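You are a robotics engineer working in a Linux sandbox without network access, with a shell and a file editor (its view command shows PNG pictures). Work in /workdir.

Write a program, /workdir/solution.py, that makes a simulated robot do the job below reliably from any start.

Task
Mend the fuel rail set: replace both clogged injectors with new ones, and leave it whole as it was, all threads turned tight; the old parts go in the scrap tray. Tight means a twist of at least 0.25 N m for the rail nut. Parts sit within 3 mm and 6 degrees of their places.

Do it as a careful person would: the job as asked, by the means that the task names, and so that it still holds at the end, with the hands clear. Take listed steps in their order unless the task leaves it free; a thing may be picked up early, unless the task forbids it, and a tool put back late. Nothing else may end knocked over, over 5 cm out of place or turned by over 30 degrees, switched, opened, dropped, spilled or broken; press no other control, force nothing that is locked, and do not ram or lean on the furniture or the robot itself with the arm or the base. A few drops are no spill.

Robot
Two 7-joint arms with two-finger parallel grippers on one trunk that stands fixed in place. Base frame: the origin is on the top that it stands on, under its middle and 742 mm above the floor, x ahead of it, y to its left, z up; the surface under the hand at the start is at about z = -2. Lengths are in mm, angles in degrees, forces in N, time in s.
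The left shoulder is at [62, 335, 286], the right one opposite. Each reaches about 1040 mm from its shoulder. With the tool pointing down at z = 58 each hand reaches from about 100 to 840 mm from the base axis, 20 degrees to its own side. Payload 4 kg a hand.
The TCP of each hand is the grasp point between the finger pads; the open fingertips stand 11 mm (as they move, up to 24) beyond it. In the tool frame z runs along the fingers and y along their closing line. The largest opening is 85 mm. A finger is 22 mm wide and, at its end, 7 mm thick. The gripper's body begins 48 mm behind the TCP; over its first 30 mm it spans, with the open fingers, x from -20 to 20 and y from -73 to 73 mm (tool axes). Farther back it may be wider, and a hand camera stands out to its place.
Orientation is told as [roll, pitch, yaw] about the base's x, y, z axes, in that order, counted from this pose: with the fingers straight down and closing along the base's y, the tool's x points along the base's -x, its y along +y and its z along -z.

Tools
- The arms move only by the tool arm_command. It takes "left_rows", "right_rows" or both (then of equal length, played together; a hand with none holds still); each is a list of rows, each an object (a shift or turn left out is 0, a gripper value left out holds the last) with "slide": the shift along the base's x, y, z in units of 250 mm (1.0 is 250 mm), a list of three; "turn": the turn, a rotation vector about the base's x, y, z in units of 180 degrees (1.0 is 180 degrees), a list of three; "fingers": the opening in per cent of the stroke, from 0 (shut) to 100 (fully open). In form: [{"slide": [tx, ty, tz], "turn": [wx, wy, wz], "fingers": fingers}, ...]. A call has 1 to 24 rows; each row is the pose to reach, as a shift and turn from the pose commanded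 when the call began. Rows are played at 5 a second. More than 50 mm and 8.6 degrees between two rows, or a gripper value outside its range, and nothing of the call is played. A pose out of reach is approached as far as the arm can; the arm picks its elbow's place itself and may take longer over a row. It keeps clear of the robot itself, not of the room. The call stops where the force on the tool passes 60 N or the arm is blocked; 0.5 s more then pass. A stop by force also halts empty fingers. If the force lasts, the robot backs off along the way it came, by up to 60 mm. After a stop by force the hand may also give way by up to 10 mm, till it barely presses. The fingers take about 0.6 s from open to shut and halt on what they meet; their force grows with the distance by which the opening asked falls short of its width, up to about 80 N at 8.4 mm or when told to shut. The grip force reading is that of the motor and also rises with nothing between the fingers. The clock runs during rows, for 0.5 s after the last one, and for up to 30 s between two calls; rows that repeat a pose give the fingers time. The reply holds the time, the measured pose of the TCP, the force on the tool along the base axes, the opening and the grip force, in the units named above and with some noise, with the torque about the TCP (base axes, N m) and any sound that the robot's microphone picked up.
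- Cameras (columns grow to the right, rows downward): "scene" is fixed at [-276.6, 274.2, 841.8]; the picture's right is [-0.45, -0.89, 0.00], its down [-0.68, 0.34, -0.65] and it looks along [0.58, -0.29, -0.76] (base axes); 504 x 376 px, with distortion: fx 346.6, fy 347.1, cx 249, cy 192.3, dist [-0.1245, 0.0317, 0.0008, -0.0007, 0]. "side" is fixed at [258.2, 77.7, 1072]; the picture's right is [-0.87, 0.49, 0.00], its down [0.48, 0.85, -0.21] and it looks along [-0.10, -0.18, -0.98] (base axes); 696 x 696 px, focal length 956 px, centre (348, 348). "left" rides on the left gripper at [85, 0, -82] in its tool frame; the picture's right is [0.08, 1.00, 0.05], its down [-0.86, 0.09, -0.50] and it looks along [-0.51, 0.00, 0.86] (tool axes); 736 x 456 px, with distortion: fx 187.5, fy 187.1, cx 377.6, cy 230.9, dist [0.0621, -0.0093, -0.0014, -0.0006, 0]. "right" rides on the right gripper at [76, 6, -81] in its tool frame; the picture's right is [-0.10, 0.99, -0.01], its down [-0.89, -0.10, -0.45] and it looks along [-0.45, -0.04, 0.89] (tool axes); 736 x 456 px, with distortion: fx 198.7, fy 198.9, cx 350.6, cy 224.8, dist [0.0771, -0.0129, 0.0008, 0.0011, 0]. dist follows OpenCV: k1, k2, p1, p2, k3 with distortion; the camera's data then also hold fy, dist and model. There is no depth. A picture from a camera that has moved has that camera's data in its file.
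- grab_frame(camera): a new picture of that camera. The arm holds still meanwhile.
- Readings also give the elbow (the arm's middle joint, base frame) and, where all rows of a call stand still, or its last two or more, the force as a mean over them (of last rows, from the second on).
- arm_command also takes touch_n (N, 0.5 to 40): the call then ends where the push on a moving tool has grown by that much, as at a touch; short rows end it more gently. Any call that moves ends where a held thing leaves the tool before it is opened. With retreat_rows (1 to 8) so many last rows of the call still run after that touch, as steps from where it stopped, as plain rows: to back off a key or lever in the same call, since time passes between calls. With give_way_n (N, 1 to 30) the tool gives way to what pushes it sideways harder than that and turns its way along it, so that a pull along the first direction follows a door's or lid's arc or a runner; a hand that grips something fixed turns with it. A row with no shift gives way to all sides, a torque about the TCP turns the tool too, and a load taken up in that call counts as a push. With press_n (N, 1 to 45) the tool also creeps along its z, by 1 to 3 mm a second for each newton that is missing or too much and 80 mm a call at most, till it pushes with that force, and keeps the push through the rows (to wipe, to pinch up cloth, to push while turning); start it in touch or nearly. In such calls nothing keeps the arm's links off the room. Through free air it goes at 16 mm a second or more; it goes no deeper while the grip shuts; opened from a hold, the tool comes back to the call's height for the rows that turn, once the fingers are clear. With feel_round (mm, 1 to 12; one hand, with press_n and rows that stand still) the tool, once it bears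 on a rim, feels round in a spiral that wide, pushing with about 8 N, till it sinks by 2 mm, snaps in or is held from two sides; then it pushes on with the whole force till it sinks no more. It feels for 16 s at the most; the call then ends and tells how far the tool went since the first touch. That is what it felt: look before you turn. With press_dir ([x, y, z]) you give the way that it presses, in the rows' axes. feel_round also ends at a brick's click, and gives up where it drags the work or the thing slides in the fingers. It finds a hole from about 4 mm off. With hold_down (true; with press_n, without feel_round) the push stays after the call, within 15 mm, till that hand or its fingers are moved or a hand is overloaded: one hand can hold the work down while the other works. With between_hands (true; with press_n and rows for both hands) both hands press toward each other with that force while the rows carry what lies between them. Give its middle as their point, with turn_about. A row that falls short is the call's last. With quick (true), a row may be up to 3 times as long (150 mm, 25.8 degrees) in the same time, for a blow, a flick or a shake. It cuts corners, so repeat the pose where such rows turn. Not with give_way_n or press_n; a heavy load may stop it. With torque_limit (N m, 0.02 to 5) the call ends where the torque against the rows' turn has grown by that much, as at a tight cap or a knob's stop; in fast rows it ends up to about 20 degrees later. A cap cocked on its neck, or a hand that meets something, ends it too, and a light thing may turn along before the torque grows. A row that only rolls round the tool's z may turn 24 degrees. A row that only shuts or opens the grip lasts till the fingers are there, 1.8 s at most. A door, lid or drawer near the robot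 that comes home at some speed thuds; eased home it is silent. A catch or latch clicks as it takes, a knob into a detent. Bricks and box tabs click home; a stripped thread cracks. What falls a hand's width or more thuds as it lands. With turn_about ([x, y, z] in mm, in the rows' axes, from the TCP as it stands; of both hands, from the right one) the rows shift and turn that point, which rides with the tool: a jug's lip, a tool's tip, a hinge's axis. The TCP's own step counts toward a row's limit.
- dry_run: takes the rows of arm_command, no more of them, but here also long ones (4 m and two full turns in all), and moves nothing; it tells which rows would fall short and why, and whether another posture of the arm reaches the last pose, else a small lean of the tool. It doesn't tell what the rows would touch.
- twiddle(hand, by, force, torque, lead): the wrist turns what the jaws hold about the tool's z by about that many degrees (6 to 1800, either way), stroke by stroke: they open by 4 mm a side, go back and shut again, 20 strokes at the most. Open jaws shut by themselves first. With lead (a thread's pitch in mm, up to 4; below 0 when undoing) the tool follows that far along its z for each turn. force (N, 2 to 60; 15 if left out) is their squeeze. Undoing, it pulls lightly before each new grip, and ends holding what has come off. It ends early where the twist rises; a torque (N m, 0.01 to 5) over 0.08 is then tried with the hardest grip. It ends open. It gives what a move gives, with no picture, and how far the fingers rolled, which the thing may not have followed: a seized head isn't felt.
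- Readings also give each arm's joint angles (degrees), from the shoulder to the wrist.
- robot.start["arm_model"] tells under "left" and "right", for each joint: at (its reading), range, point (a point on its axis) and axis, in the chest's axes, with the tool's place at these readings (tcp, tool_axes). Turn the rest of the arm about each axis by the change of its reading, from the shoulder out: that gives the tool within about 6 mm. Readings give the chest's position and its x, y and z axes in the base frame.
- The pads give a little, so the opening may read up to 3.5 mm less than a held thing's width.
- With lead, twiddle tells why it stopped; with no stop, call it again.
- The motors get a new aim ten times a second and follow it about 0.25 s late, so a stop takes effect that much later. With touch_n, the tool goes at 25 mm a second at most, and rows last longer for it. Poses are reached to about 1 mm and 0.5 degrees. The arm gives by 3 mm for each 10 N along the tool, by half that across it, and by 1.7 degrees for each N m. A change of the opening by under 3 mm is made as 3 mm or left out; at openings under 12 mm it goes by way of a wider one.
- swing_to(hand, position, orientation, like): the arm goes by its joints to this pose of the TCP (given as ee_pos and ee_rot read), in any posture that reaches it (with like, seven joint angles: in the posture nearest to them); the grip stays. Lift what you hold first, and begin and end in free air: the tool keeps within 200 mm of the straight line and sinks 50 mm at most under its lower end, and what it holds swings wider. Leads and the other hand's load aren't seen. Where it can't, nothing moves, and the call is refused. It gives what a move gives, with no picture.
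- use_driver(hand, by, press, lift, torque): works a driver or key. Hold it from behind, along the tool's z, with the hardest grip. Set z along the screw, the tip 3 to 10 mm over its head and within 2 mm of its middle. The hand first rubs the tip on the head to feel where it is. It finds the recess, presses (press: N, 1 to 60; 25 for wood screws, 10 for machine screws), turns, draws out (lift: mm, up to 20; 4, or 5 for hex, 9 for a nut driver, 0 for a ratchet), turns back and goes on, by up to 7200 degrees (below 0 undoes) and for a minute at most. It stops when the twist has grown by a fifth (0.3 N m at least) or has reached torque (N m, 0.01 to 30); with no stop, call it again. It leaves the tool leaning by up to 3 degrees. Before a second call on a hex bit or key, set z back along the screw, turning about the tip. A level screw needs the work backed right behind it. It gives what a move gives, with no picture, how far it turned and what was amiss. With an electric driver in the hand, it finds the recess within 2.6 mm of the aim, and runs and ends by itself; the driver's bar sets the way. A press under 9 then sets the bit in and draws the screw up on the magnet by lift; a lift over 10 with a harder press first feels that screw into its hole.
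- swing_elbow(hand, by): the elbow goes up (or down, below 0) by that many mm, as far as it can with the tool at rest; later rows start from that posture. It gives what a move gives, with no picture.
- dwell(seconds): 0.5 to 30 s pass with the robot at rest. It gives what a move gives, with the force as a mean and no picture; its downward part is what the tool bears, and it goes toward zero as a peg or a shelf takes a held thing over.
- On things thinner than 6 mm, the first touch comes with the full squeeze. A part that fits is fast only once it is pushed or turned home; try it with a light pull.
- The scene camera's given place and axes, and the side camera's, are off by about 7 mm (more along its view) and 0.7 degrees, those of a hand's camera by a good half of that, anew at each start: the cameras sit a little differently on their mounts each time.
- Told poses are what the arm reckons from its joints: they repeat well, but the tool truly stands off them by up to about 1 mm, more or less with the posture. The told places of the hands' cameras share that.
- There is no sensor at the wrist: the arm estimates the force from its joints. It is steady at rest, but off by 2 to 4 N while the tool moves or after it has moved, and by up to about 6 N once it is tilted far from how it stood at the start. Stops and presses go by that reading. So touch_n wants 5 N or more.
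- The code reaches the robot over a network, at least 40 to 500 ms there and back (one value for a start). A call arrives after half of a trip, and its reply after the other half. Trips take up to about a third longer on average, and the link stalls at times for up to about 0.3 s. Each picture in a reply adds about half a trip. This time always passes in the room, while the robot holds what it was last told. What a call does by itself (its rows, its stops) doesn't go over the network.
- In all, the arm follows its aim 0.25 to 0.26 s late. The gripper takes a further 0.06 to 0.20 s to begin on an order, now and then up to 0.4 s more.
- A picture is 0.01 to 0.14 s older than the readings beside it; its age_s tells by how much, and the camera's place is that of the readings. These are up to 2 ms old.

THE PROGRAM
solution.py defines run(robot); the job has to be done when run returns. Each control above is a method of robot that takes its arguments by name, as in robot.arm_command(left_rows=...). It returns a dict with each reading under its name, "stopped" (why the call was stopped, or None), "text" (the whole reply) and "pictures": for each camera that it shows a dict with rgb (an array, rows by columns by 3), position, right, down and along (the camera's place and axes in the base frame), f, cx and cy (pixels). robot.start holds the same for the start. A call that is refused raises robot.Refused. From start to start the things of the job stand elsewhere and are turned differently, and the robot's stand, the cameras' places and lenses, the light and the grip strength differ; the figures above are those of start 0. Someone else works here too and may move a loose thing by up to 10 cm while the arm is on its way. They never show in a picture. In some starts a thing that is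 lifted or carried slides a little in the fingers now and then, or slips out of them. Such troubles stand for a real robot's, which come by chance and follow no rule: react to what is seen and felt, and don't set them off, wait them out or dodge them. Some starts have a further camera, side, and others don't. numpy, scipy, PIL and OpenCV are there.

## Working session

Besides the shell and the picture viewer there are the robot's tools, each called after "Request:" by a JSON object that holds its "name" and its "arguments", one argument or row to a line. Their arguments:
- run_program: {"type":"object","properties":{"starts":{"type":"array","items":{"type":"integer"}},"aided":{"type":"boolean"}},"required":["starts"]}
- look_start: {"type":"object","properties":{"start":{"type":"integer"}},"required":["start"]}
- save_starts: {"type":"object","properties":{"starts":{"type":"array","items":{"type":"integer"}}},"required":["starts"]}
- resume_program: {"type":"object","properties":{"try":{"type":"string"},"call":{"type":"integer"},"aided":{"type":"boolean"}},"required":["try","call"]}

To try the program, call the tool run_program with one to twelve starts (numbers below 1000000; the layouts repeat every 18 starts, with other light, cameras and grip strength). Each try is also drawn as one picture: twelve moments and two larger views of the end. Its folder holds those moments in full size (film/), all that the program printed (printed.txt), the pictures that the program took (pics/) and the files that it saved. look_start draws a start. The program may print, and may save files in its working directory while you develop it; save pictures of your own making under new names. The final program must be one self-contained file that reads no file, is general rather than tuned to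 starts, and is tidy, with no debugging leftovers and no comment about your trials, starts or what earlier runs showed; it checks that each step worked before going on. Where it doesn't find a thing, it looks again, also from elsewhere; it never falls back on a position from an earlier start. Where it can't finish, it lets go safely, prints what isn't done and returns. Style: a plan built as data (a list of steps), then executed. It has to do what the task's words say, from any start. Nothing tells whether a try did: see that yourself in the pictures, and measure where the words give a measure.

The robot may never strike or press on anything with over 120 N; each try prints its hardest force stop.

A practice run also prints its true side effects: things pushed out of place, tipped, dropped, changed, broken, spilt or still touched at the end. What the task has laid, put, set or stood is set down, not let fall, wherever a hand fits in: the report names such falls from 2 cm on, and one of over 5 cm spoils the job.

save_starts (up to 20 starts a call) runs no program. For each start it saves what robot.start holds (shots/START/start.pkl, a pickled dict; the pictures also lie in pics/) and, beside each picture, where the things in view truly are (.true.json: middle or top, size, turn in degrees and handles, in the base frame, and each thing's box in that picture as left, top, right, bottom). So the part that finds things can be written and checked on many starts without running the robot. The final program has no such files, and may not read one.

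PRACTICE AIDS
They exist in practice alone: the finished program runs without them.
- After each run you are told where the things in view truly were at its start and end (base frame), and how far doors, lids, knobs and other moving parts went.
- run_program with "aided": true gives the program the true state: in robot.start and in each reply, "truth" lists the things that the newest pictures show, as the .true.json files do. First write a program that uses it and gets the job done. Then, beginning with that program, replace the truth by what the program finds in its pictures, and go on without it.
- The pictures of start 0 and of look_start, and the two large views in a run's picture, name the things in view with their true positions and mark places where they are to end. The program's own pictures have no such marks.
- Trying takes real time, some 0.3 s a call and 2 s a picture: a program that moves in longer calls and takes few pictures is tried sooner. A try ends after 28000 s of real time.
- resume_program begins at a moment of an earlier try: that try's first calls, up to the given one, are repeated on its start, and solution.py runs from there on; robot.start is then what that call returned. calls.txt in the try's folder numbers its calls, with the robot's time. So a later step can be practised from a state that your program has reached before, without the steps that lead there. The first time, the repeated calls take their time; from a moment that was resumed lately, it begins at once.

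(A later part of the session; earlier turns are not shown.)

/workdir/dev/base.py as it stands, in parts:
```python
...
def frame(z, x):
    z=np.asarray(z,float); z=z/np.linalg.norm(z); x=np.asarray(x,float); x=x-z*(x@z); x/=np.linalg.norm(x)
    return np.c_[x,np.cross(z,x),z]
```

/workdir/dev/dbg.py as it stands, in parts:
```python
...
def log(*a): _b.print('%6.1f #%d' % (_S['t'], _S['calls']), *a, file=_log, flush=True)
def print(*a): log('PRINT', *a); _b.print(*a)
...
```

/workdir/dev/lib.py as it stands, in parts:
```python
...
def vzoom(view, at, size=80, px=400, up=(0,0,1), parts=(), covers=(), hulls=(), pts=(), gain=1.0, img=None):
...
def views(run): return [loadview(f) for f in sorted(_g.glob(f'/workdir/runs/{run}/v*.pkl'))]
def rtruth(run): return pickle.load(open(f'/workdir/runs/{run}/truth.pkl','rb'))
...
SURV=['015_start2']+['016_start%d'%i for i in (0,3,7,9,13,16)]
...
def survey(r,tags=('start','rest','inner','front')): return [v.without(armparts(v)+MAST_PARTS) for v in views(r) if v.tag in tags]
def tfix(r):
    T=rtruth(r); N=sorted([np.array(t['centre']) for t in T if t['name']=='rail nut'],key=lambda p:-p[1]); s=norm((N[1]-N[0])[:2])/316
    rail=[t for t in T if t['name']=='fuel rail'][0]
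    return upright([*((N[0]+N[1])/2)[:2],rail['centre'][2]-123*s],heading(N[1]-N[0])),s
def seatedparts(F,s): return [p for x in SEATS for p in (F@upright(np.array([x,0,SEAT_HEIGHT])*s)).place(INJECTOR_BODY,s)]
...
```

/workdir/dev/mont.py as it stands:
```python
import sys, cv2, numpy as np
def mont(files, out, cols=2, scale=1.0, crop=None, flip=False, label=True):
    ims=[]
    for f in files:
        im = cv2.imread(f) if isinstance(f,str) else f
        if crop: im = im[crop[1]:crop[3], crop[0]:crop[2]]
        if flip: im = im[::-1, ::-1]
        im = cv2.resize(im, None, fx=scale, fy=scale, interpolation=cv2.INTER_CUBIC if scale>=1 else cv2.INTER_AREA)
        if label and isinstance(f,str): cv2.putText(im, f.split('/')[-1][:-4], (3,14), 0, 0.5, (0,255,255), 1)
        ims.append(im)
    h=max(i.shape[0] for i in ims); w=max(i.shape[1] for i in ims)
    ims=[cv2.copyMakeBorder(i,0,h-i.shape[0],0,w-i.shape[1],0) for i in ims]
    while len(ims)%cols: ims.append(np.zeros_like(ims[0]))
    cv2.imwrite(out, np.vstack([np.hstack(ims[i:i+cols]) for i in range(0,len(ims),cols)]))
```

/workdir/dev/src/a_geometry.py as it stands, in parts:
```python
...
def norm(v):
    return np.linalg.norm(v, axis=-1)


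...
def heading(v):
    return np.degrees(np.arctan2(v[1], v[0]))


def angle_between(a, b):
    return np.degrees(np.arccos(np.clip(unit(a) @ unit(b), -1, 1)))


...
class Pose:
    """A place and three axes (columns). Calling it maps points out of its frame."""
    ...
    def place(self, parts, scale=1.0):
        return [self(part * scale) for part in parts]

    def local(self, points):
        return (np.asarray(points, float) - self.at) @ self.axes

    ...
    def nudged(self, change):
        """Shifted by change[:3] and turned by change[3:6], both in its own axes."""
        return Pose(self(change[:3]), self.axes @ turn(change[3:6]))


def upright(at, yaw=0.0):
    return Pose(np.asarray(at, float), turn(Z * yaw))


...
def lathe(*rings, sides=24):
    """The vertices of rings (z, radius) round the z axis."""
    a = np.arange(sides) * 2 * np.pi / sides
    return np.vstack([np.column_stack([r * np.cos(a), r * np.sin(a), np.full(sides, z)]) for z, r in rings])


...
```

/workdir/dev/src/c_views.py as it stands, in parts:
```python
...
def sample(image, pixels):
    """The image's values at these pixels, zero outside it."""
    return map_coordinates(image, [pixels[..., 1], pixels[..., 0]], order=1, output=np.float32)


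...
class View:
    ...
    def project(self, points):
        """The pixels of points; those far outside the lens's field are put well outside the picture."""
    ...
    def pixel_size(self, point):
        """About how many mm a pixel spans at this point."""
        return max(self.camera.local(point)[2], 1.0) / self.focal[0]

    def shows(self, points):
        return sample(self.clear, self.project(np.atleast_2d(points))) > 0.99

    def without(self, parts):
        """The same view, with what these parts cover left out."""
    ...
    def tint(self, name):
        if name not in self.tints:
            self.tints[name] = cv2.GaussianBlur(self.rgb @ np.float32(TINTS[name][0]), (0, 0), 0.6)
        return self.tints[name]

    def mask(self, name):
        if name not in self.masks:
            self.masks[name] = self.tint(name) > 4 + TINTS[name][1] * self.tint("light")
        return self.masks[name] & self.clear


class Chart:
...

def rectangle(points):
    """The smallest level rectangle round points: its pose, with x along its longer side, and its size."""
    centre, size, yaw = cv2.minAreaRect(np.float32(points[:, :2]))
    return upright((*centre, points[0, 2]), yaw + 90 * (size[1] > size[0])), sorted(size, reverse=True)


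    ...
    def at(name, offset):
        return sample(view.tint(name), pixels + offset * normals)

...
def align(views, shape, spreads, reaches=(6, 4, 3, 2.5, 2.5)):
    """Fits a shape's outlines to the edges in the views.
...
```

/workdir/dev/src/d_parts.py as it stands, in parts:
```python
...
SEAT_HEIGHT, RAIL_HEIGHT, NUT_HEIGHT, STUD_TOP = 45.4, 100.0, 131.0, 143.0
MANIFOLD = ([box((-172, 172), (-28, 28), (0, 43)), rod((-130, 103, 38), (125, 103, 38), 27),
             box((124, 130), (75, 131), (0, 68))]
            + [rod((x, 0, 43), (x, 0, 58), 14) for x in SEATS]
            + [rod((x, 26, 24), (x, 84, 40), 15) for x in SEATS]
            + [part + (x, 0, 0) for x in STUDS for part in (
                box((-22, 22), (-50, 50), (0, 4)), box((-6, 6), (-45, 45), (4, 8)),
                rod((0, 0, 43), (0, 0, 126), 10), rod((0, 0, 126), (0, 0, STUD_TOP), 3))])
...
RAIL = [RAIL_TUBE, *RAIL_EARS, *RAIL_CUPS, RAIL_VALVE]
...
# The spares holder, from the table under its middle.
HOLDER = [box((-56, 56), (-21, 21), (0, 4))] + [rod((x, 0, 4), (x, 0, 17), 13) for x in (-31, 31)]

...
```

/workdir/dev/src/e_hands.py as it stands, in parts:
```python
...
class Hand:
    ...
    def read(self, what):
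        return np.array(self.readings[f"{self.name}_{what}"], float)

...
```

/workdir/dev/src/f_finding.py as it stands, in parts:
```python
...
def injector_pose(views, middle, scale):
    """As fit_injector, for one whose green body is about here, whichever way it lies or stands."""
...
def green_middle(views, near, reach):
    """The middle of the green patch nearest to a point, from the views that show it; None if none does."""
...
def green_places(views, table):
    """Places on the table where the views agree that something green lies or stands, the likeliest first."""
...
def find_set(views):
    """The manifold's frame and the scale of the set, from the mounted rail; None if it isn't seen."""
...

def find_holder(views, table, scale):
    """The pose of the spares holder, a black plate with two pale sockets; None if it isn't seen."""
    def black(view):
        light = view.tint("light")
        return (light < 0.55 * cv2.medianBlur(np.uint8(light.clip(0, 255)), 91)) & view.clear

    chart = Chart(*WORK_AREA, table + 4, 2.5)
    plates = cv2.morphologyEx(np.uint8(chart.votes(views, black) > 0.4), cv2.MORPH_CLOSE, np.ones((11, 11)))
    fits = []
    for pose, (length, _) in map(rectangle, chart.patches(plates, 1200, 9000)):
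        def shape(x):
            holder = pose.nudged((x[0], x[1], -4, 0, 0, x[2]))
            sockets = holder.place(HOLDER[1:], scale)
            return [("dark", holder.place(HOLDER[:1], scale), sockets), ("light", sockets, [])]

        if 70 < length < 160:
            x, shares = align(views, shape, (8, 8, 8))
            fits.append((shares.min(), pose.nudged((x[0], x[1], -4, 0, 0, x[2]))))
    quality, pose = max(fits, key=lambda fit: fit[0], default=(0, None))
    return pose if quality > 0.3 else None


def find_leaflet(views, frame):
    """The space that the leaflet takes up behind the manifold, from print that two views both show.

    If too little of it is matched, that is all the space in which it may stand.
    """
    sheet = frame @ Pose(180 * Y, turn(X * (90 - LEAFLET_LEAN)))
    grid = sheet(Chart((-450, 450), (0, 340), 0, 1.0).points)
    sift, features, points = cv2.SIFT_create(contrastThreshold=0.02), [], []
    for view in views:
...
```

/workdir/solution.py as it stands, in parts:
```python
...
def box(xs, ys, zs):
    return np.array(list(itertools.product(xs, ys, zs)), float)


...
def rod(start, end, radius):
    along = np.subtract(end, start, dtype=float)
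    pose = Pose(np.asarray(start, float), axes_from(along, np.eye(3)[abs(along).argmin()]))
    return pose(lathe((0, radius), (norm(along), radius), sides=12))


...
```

View /workdir/v/a.jpg

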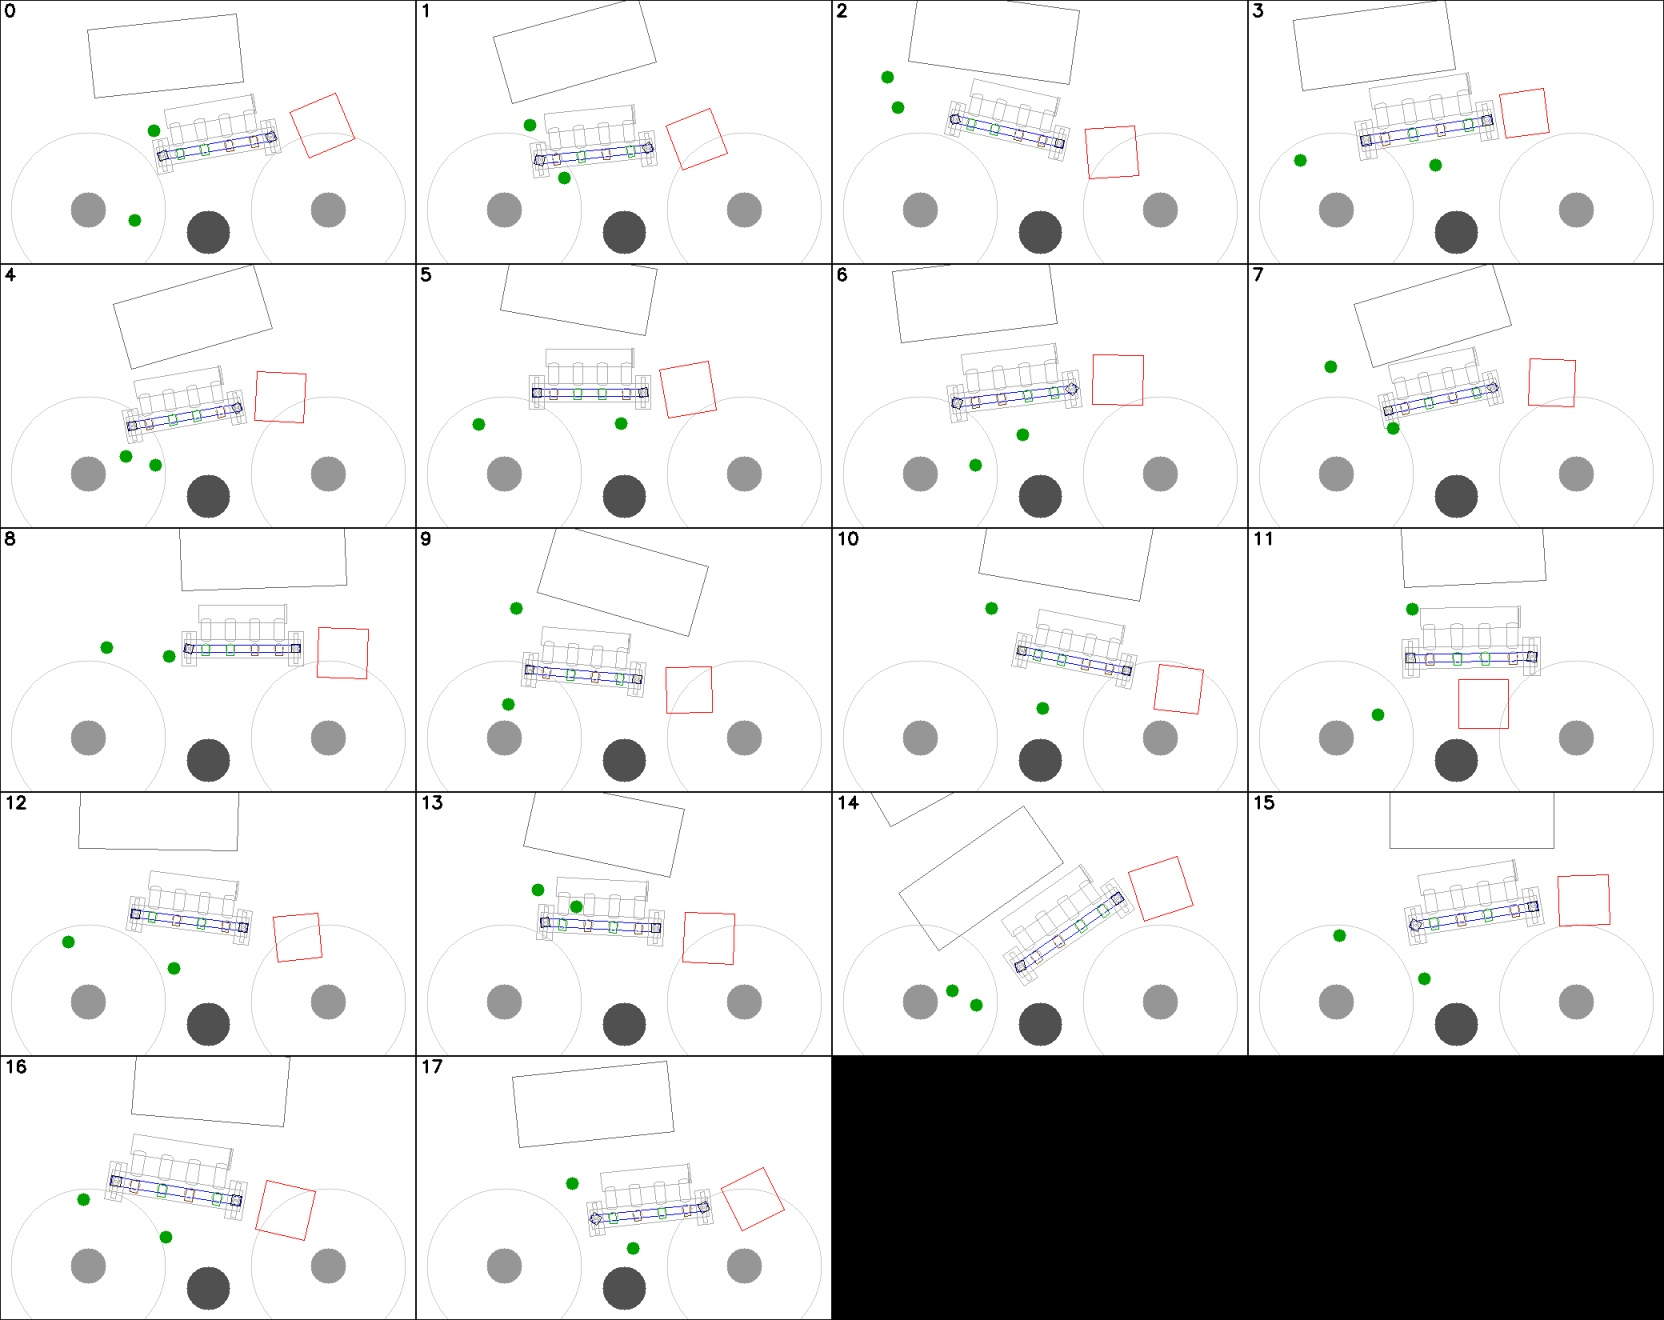

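```bash
cd /workdir/dev && cat e12.py | head -60; sed -n 1,40p e10.py; cut -c1-170 ../runs/014_start0/log.txt | head -40; python3 -m pyflakes --version; python3 -m pylint --version
```

```text
def roll(A,by,dz,step=24,**k):
    n=int(np.ceil(abs(by)/step)); return A.rows([dict(turn=[0,0,by*i/n/180],slide=[0,0,dz*i/n/250]) for i in range(1,n+1)],**k)
def run(robot):
    A = Arm(robot,'right'); A.rows([{}]); sh(A,'start')
    for i in range(24):
        roll(A,-3,0); sh(A,'small')
        if i%3==2: r=A.look(); print(tr(r,'nut'))
    A.grip(36); sh(A,'open'); A.grip(0); sh(A,'shut')
    for i in range(24):
        roll(A,3,0); sh(A,'undo')
        if i%3==2: r=A.look(); print(tr(r,'nut'))
    A.grip(36); roll(A,60,0)
    A.take(robot.twiddle(hand='right',by=200,force=40,torque=.4,lead=1.25)); sh(A,'tw'); print(A.r['stopped'])
    r=A.look(); print(tr(r,'nut'))
    A.move(A.p+40*U)
def run(robot):
    A = Arm(robot,'right'); sh(A,'start')
    P=np.array([235.5,-24.5,132]); R0=rz(-80.15)@DOWN
    fine(A,P,R0); A.grip(0); sh(A,'grip')
    for o in ((0,0,0),(1,0,0),(0,1,0),(-1,0,0),(0,-1,0),(2,0,0),(0,2,0),(0,0,.5),(0,0,-.5),(0,0,1),(0,0,0)):
        A.rows([dict(slide=[0,0,(154-A.p[2])*k/3/250]) for k in (1,2,3)]); sh(A,'   up')
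        fine(A,P+[o[0],o[1],20],rz(o[2])@R0)
        A.rows([dict(slide=[0,0,-k*2/250]) for k in range(1,13)],touch_n=8); sh(A,str(o))
    for k in range(5):
        A.rows([dict(slide=[0,0,-2.5/250])]); sh(A,'   push')
    A.rows([dict(slide=[0,0,A.f[2]*.3/250])]); sh(A,' relax')
    A.grip(50); A.move(P+70*U); r=A.look('a'); print(tr(r,'rail'))
    R1=rz(-90)@DOWN
    A.move([439.5,-298.5,200],R1); A.move([439.5,-298.5,80],R1); A.look('b'); fine(A,np.array([439.3,-298.3,24.5]),R1); A.grip(0); sh(A,'nut'); A.look('c')
    A.move([439.5,-298.5,200],R1); N=np.array([261.15,-172.85,150.]); R2=rz(-80)@DOWN
    A.move(N+40*U,R2); r=A.look('d'); print(tr(r,'nut'),A.q)
    for o in ((0,0),(1,0),(0,1),(-1,0),(0,-1),(2,0),(0,2),(-2,0),(0,-2),(0,0)):
        A.rows([dict(slide=[0,0,(165-A.p[2])/250])]); sh(A,'   up')
        fine(A,N+[*o,15],R2)
        A.rows([dict(slide=[0,0,-k*1.5/250]) for k in range(1,13)],touch_n=6); sh(A,str(o))
    r=A.look('e'); print(tr(r,'nut'),A.q)
start 404.8 [ 261.2 -172.9  148.3] [0.3, 0.6, -51.2] gap 23.1 F [ 1.   3.6 -6.8] Tz 0.24  []
small 405.6 [ 261.1 -172.8  148.2] [0.3, 0.4, -53.6] gap 23.1 F [-0.7  1.5 -3.9] Tz 0.44  []
small 406.5 [ 261.1 -172.8  148.2] [0.2, 0.4, -56.4] gap 22.9 F [ 1.5  3.1 -7.4] Tz 0.53  []
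small 407.4 [ 261.1 -172.8  148.1] [0.2, 0.4, -59.1] gap 22.9 F [ 1.3  3.6 -6.5] Tz 0.61  []
[([301.0, 290.0, 5.0], 44.0, 0), ([261.0, -173.0, 131.0], -104.0, 0)]
small 408.5 [ 261.2 -172.8  148.1] [0.1, 0.5, -62.1] gap 23.1 F [ 1.9  3.9 -8.7] Tz 0.65  []
small 409.3 [ 261.2 -172.7  148. ] [0.1, 0.5, -64.8] gap 23.1 F [ 1.9  2.  -7.3] Tz 0.82  []
small 410.1 [ 261.2 -172.7  148. ] [0.1, 0.4, -67.8] gap 23.1 F [-0.8  1.5 -2.4] Tz 1.04  []
[([301.0, 290.0, 5.0], 44.0, 0), ([261.0, -173.0, 131.0], -111.0, 0)]
small 411.1 [ 261.2 -172.7  148. ] [0.1, 0.5, -70.7] gap 23.1 F [ 0.6  2.3 -4. ] Tz 0.88  []
small 412.7 [ 261.1 -172.5  147.9] [0.3, 0.2, -74.4] gap 23.1 F [-0.3  1.6 -3.3] Tz 0.84  []
small 413.5 [ 261.2 -172.6  147.9] [0.2, 0.3, -76.7] gap 23.7 F [-3.   2.4 -7.1] Tz 1.05  []
[([301.0, 290.0, 5.0], 44.0, 0), ([261.0, -173.0, 131.0], -116.0, 0)]
small 414.4 [ 261.3 -172.8  147.8] [0.1, 0.4, -79.6] gap 23.7 F [-1.2  1.7 -7.3] Tz 0.96  []
small 415.2 [ 261.3 -172.8  147.8] [0.1, 0.4, -82.7] gap 23.7 F [-0.1  2.5 -8. ] Tz 0.88  []
small 416.1 [ 261.5 -172.9  147.8] [0.2, 0.3, -86.2] gap 23.7 F [ 0.3  1.5 -5.8] Tz 0.62  []
[([301.0, 290.0, 5.0], 44.0, 0), ([261.0, -173.0, 131.0], -118.0, 0)]
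small 417.1 [ 261.5 -172.8  147.8] [0.2, 0.3, -89.1] gap 23.7 F [  1.6   0.8 -11. ] Tz 0.64  []
small 417.9 [ 261.5 -173.   147.7] [0.2, 0.4, -92.3] gap 23.7 F [  0.6   2.2 -11.1] Tz 0.55  []
small 418.8 [ 261.5 -173.   147.8] [0.1, 0.5, -95.6] gap 23.7 F [  0.8   2.  -10.2] Tz 0.53  []
[([301.0, 290.0, 5.0], 44.0, 0), ([261.0, -173.0, 131.0], -118.0, 0)]
small 419.8 [ 261.5 -172.9  147.7] [0.3, 0.5, -98.5] gap 23.1 F [  1.    3.3 -10.2] Tz 0.4  []
small 420.6 [ 261.5 -173.1  147.8] [0.2, 0.5, -101.6] gap 23.1 F [ 0.1  2.  -7.9] Tz 0.52  []
small 421.4 [ 261.5 -173.2  147.8] [0.2, 0.5, -104.2] gap 22.9 F [-0.2  1.3 -5.1] Tz 0.81  []
[([301.0, 290.0, 5.0], 44.0, 0), ([261.0, -173.0, 131.0], -119.0, 0)]
small 422.4 [ 261.6 -173.2  147.9] [0.1, 0.5, -106.7] gap 23.1 F [-0.4  2.6 -9.5] Tz 0.74  []
small 423.3 [ 261.6 -173.1  147.9] [0.1, 0.5, -109.4] gap 23.1 F [ 0.   1.3 -8.2] Tz 1.0  []
small 424.1 [ 261.6 -173.2  147.8] [0.1, 0.5, -112.7] gap 23.7 F [ 0.2  1.5 -6. ] Tz 1.01  []
[([301.0, 290.0, 5.0], 44.0, 0), ([261.0, -173.0, 131.0], -120.0, 0)]
small 425.1 [ 261.6 -173.3  147.8] [0.1, 0.5, -116.0] gap 23.7 F [ 0.9  0.2 -7.8] Tz 0.63  []
small 425.9 [ 261.5 -173.3  147.7] [0.1, 0.5, -118.7] gap 23.7 F [ 0.3  1.3 -8. ] Tz 0.77  []
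small 426.7 [ 261.3 -173.5  147.5] [0.0, 0.5, -122.3] gap 23.7 F [ -0.8   1.7 -10.7] Tz 0.68  []
[([301.0, 290.0, 5.0], 44.0, 0), ([261.0, -173.0, 131.0], -121.0, 0)]
open 429.7 [ 261.3 -173.7  146.4] [0.0, 0.5, -123.2] gap 35.9 F [-0.3 -0.7  2.7] Tz 0.02  []
shut 430.9 [ 261.2 -173.3  147.8] [0.5, 0.1, -123.2] gap 23.7 F [-3.4  0.6  5.9] Tz 0.07  []
undo 431.7 [ 261.2 -173.4  147.8] [0.4, 0.4, -121.8] gap 23.7 F [-1.4  2.9 -5.5] Tz -0.68  []
undo 432.6 [ 261.1 -173.6  147.7] [0.3, 0.5, -118.7] gap 23.7 F [-1.3  1.9 -8. ] Tz -0.61  []
undo 433.4 [ 261.2 -173.4  147.7] [0.2, 0.4, -115.4] gap 23.7 F [ -1.6  -0.1 -10.3] Tz -0.43  []
[([301.0, 290.0, 5.0], 44.0, 0), ([261.0, -173.0, 131.0], -120.0, 0)]
undo 434.4 [ 261.2 -173.4  147.7] [0.2, 0.5, -112.4] gap 23.7 F [ -1.5   2.4 -10.3] Tz -0.49  []
python3.13: No module named pyflakes
python3.13: No module named pylint
```

```bash
cd /workdir/dev && cat > t5.py <<'EOF'
from lib import *
ims=[]
r='016_start7'; F,s=tfix(r); V=views(r); T=rtruth(r)
lf=min([t for t in T if t['name']=='leaflet'],key=lambda t:t['centre'][0]); c=np.array(lf['centre'])
A=sorted([v for v in V if v.shows(c+box((-50,50),(-150,150),(-80,80))).all()],key=lambda v:v.pixel_size(c))
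ims+=[vzoom(v,c,460,700,hulls=F.place(MANIFOLD,s)) for v in A[:1]]
c=F(np.array([-60,40,40]))
A=sorted([v for v in V if v.shows(F(box((-170,0),(-30,120),(0,60)))).mean()>.8],key=lambda v:v.pixel_size(c))
ims+=[vzoom(v,c,330,700,hulls=F.place(MANIFOLD,s)) for v in A[:3]]
mont(ims,'../v/a.jpg',2)
EOF
python3 t5.py
```

```text
(no output)
```

View /workdir/v/a.jpg

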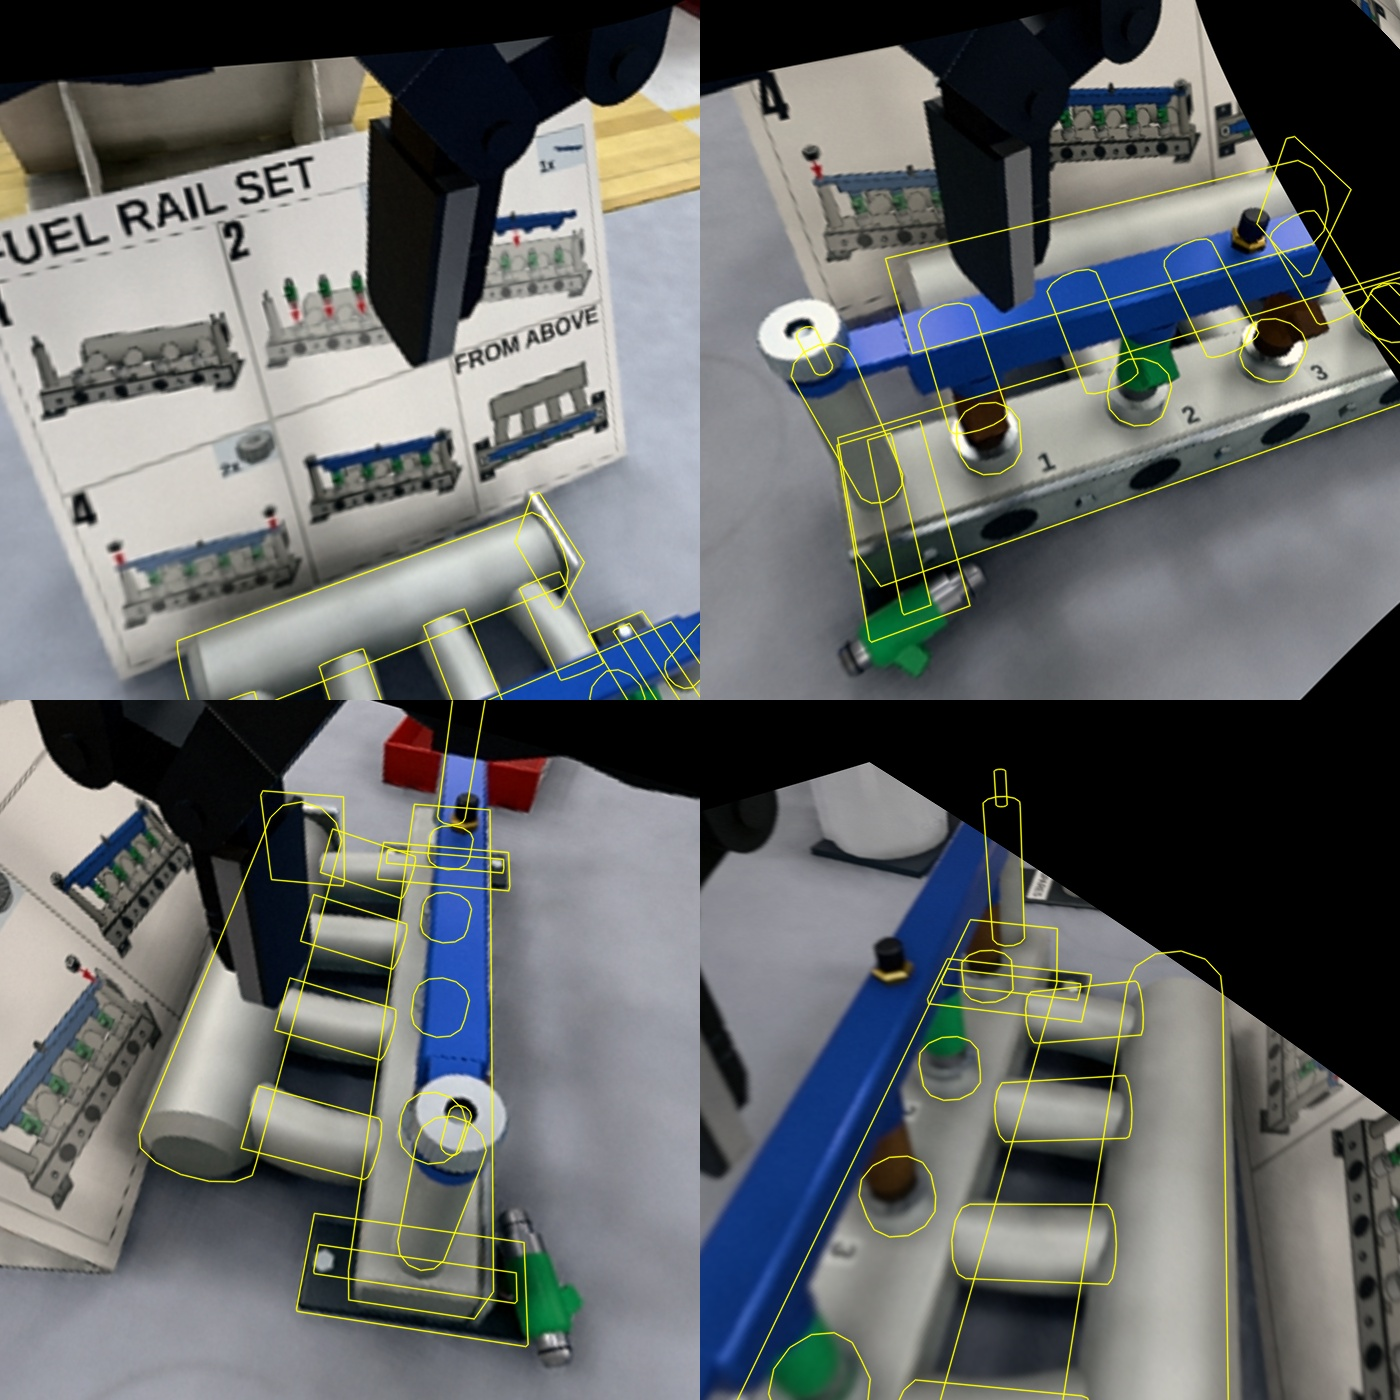

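```bash
cd /workdir/dev && cat > t5.py <<'EOF'
from lib import *
for r in SURV:
    F,s=tfix(r); V=[v for v in views(r) if v.camera.at[2]<330]
    rail=(F@upright(100*s*Z)).place(RAIL,s)
    V=[v.without(rail+seatedparts(F,s)+F.place(MANIFOLD[1:11],s)+F.place([MANIFOLD[13],MANIFOLD[17]],s)) for v in V]
    def shape(x):
        b=F(s*box((-172-x[0],172+x[0]),(-26+x[1],26+x[2]),(4+x[3],43+x[4])))
        return [('any',[b],[])]+[('dark',[F(s*(box((-22-x[5],22+x[5]),(-50-x[6],50+x[7]),(0,4))+((158+x[8])*k,0,0)))],[b]) for k in (-1,1)]
    x,sh=align(V,shape,[3]*9,(8,6,4,3,3,2.5)); print(r,x,sh)
ims=[]
for r in SURV:
    F,s=tfix(r); W=survey(r); H=find_holder([v.without(F.place(MANIFOLD,s)) for v in W],F.at[2],s)
    if H is None: H=F@upright(np.array([-268,0,0.])*s,90)
    V=sorted([v for v in views(r) if v.shows(H(HOLDER[0])).mean()>.7],key=lambda v:v.pixel_size(H.at))[:7]
    def shape(x):
        P=H.nudged((x[0],x[1],0,0,0,x[2])); so=P.place([lathe((4,14.5+x[3]),(20+x[4],14.5+x[3]))+((32+x[5])*k,0,0) for k in (-1,1)],s)
        return [('dark',[P(s*box((-60-x[6],60+x[6]),(-25-x[7],25+x[7]),(0,4+x[8])))],so),('light',so,[])]
    x,sh=align(V,shape,[8,8,3]+[2]*6,(14,10,8,6,4,3,3,2.5)); print(r,x,sh,F.local(H(x[:3]*(1,1,0)))/s)
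    ims+=[vzoom(V[0],H.at,150,380,hulls=shape(x)[0][1]+shape(x)[1][1])]
mont(ims,'../v/a.jpg',4)
EOF
python3 t5.py
```

```text
015_start2 [ 3.85 -0.03 -2.44 -3.74 -3.73 -2.06  0.    0.43  0.  ] [0.57 0.47 0.38]
016_start0 [ 4.81  4.29 -2.26 -2.51 -1.03 -2.06  0.83 -0.27  1.26] [0.57 0.55 0.51]
016_start3 [ 2.27  0.89 -1.44 -1.18 -1.47 -2.48 -0.44 -0.12 -0.34] [0.63 0.54 0.57]
016_start7 [ 2.26  1.39 -0.59  0.9  -5.89 -0.97 -2.93  0.49 -0.24] [0.45 0.48 0.41]
016_start9 [ 3.68  0.85 -0.67  3.89 -3.04 -1.98 -0.01  0.21 -0.39] [0.59 0.67 0.7 ]
016_start13 [ 3.96 -0.11 -0.04  8.56 -2.19 -2.19  0.43 -1.96 -1.38] [0.46 0.53 0.52]
016_start16 [ 6.04  0.84 -3.3  -0.05 -0.22 -2.02 -0.93 -0.3   0.16] [0.57 0.37 0.47]
015_start2 [ -2.23   7.47  -0.64  -4.95  -6.44  -0.19  -0.83 -14.19  -0.01] [0.41 0.17] [-276.01   -2.39    0.  ]
016_start0 [-1.35  3.69 -2.77 -0.01 -3.37  0.69  0.45  0.46 -6.39] [0.64 0.55] [-284.74   -2.89    0.  ]
016_start3 [  3.74 -15.21  -0.63  -0.58   1.53  -0.54  -1.72  -0.75   0.77] [0.5  0.54] [-253.77    3.5     0.  ]
016_start7 [-0.63  3.19  0.05 -0.46  0.3  -0.1  -0.98 -0.96  0.29] [0.78 0.84] [-290.04   -3.3     0.  ]
016_start9 [ 1.55 -0.17 -0.6  -0.48  0.43 -0.01  0.65  0.24 -3.19] [0.73 0.63] [-287.6    -1.96    0.  ]
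016_start13 [ 1.93 -4.82  0.3  -0.8   2.12 -0.05 -1.15 -1.37  2.27] [0.66 0.71] [-278.6    -2.29    0.  ]
016_start16 [  3.06 -14.5   -0.    -0.8    2.15  -0.18  -0.08  -1.23   2.09] [0.55 0.59] [-254.33    2.88    0.  ]
```

View /workdir/v/a.jpg

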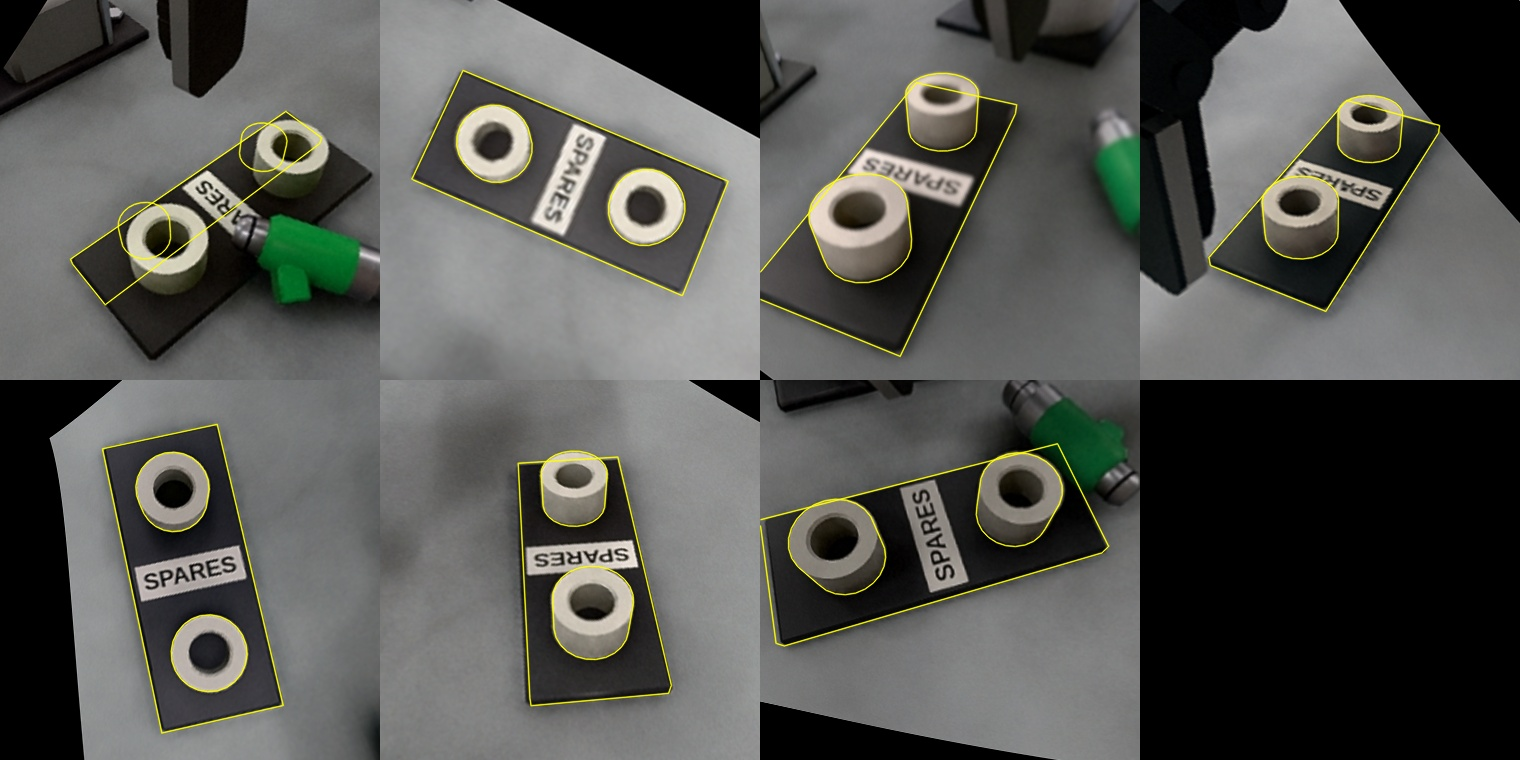

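```bash
cd /workdir/dev && python3 - <<'EOF'
import re
p='src/d_parts.py'; s=open(p).read()
s=s.replace("box((-172, 172), (-28, 28), (0, 43))","box((-176, 176), (-25, 25), (0, 42))").replace("box((-22, 22), (-50, 50), (0, 4))","box((-20, 20), (-50, 50), (0, 4))")
s=s.replace("HOLDER = [box((-56, 56), (-21, 21), (0, 4))] + [rod((x, 0, 4), (x, 0, 17), 13) for x in (-31, 31)]","HOLDER = [box((-24, 24), (-59, 59), (0, 4))] + [lathe((4, 14), (21, 14)) + (0, y, 0) for y in (-32, 32)]")
open(p,'w').write(s)
p='src/f_finding.py'; s=open(p).read()
a=s.index('def find_holder'); b=s.index('def find_leaflet')
s=s[:a]+'''def find_holder(views, frame, scale):
    """The pose of the spares holder, a black plate with two pale sockets beside the manifold; None if it isn't seen."""
    places = frame(box(np.r_[-360:-190:3, 190:360:3], np.arange(-90, 90, 3), (0,)))
    plate = np.vstack([box((-19, 19), np.linspace(-54, 54, 6), (4,)), box((-8, 8), (-54, 54), (4,))])
    sockets = np.vstack([lathe((21, 10.5), sides=6) + (0, y, 0) for y in (-32, 32)])
    around = np.vstack([box((-29, 29), np.linspace(-54, 54, 4), (0,)), box((-12, 12), (-64, 64), (0,))])
    contrasts = contrast(views, places, np.vstack([sockets, around]) * scale @ frame.axes.T, plate * scale @ frame.axes.T)
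    if contrasts.max() < 0.35:
        return None

    def holder(x):
        return Pose(places[contrasts.argmax()] + (*x, 0), frame.axes)

    def shape(x):
        plate, *sockets = holder(x).place(HOLDER, scale)
        return [("dark", [plate], sockets), ("light", sockets, [])]

    return holder(align(views, shape, (3, 3), (3, 2.5, 2))[0])


'''+s[b:]
open(p,'w').write(s)
p='src/c_views.py'; s=open(p).read()
a=s.index('def rectangle')
s=s[:a]+'''def contrast(views, places, pale, dark):
    """For each place, how much lighter (as a logarithm) the views show it at the pale offsets than at the dark ones."""
    total, count = 0.0, 0.5
    for view in views:
        light, means, weight = np.log(view.tint("light") + 10) * view.clear, [], 1.0
        for offsets in (pale, dark):
            pixels = view.project(places[:, None] + offsets)
            seen = sample(view.clear, pixels).mean(1)
            means.append(sample(light, pixels).mean(1) / np.maximum(seen, 1e-3))
            weight = weight * seen
        total, count = total + weight * (means[0] - means[1]), count + weight
    return total / count


'''+s[a:]
open(p,'w').write(s)
EOF
cat > t5.py <<'EOF'
from lib import *
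import time,lib
c0=contrast
def cc(*a):
    r=c0(*a); print('  max %.2f other side %.2f'%(r[:len(r)//2].max(),r[len(r)//2:].max()),end=' '); return r
lib.contrast=cc
for r in SURV:
    F0,s0=tfix(r); V=survey(r); F,s=find_set(V); z=F.at[2]; t=time.time(); H=find_holder([v.without(F.place(MANIFOLD,s)) for v in V],F,s); print(r,F0.local(H.at)/s0,'%.1f'%(time.time()-t))
    T=rtruth(r);lf=min([t for t in T if t['name']=='leaflet'],key=lambda t:t['centre'][0]); L=find_leaflet(V,F)
    W=[v.without([L]+seatedparts(F,s)+(F@upright(100*s*Z)).place(RAIL,s)) for v in V]
    I=[t for t in T if t['name']=='port injector' and t['centre'][2]<55]
    for p in green_places(W,z):
        t=time.time(); A=[v for v in W if sample(v.mask('green'),v.project(p+box((-8,0,8),(-8,0,8),(0,)))).mean()>.15]
        m=green_middle(A,p,30)
        if m is None: print('   none',p); continue
        P,q=injector_pose(A,m,s); i=min(I,key=lambda i:norm(p-i['centre']))
        print('    ',len(A),p,'q %.2f'%q,P(s*np.array([0,-5,32]))-i['centre'],round(angle_between(P.axes[:,2],Z)),i['tilt'],round(heading(P.axes[:,2])),i['yaw'],'%.1fs'%(time.time()-t))
EOF
python3 t5.py
```

```text
  max 0.83 other side 0.11 015_start2 [-287.71   -2.39   -0.46] 0.3
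     7 [431.1  411.33   4.86] q 0.67 [ 0.06 -1.88 -2.83] 93 90 -8 80.0 2.1s
     7 [340.48 385.43   4.86] q 0.65 [-0.06 -1.31 -3.05] 81 82 -74 39.0 2.1s
     4 [418.92 382.69  32.86] q 0.65 [ 7.96 -8.36  0.79] 80 90 178 80.0 1.2s
  max 0.50 other side 0.14 016_start0 [-280.93   -4.39    2.1 ] 0.3
     4 [ 25.89 204.72   9.7 ] q 0.61 [-12.84   3.35   0.5 ] 75 90 -18 75.0 1.2s
     7 [282.9  143.01   9.7 ] q 0.55 [-3.63 -1.61 -4.08] 88 94 0 57.0 2.0s
  max 0.60 other side 0.21 016_start3 [-252.25    3.95    0.73] 0.2
     7 [208.18 428.8    4.34] q 0.64 [ 0.51 -1.41  0.01] 90 90 40 125.0 2.0s
     8 [190.14  60.42   4.34] q 0.66 [-0.6  -0.31  0.88] 94 90 53 -37.0 2.3s
  max 0.72 other side 0.15 016_start7 [-289.54   -2.21   -0.29] 0.2
     7 [180.96 182.95   2.9 ] q 0.67 [ 0.08 -0.65  0.85] 97 90 119 -153.0 2.1s
     7 [353.47 354.17   2.9 ] q 0.66 [ 4.49  1.26 -7.43] 92 90 104 13.0 2.1s
     5 [347.34 326.74  30.9 ] q 0.67 [-2.9  -1.6   1.06] 95 90 104 13.0 1.5s
  max 0.76 other side 0.21 016_start9 [-290.57   -2.14   -1.22] 0.2
     8 [411.68 295.89   1.2 ] q 0.69 [ 2.4  2.9 -2.3] 89 90 -141 -52.0 2.4s
     6 [147.36 320.53   1.2 ] q 0.67 [-1.24  3.07 -4.22] 91 90 -164 -79.0 1.8s
     2 [159.22 274.66  29.2 ] q 0.68 [ 4.13 -4.25  7.2 ] 91 90 -165 -79.0 0.7s
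  max 0.72 other side 0.18 016_start13 [-277.37   -2.33   -0.92] 0.3
     8 [323.48 127.03  33.23] q 0.50 [ -4.71 -10.49   0.31] 89 0 27 129.0 2.4s
     7 [376.09 239.62   5.23] q 0.62 [-1.93 -2.36 -1.03] 95 90 54 -39.0 2.2s
  max 0.77 other side 0.21 016_start16 [-250.65    3.4     3.79] 0.3
     8 [244.15 352.58   9.54] q 0.67 [-0.41 -3.26  4.84] 99 90 101 -169.0 2.5s
     7 [131.77 115.28   9.54] q 0.70 [ 2.05 -2.84  4.94] 94 90 -170 -77.0 2.1s
```

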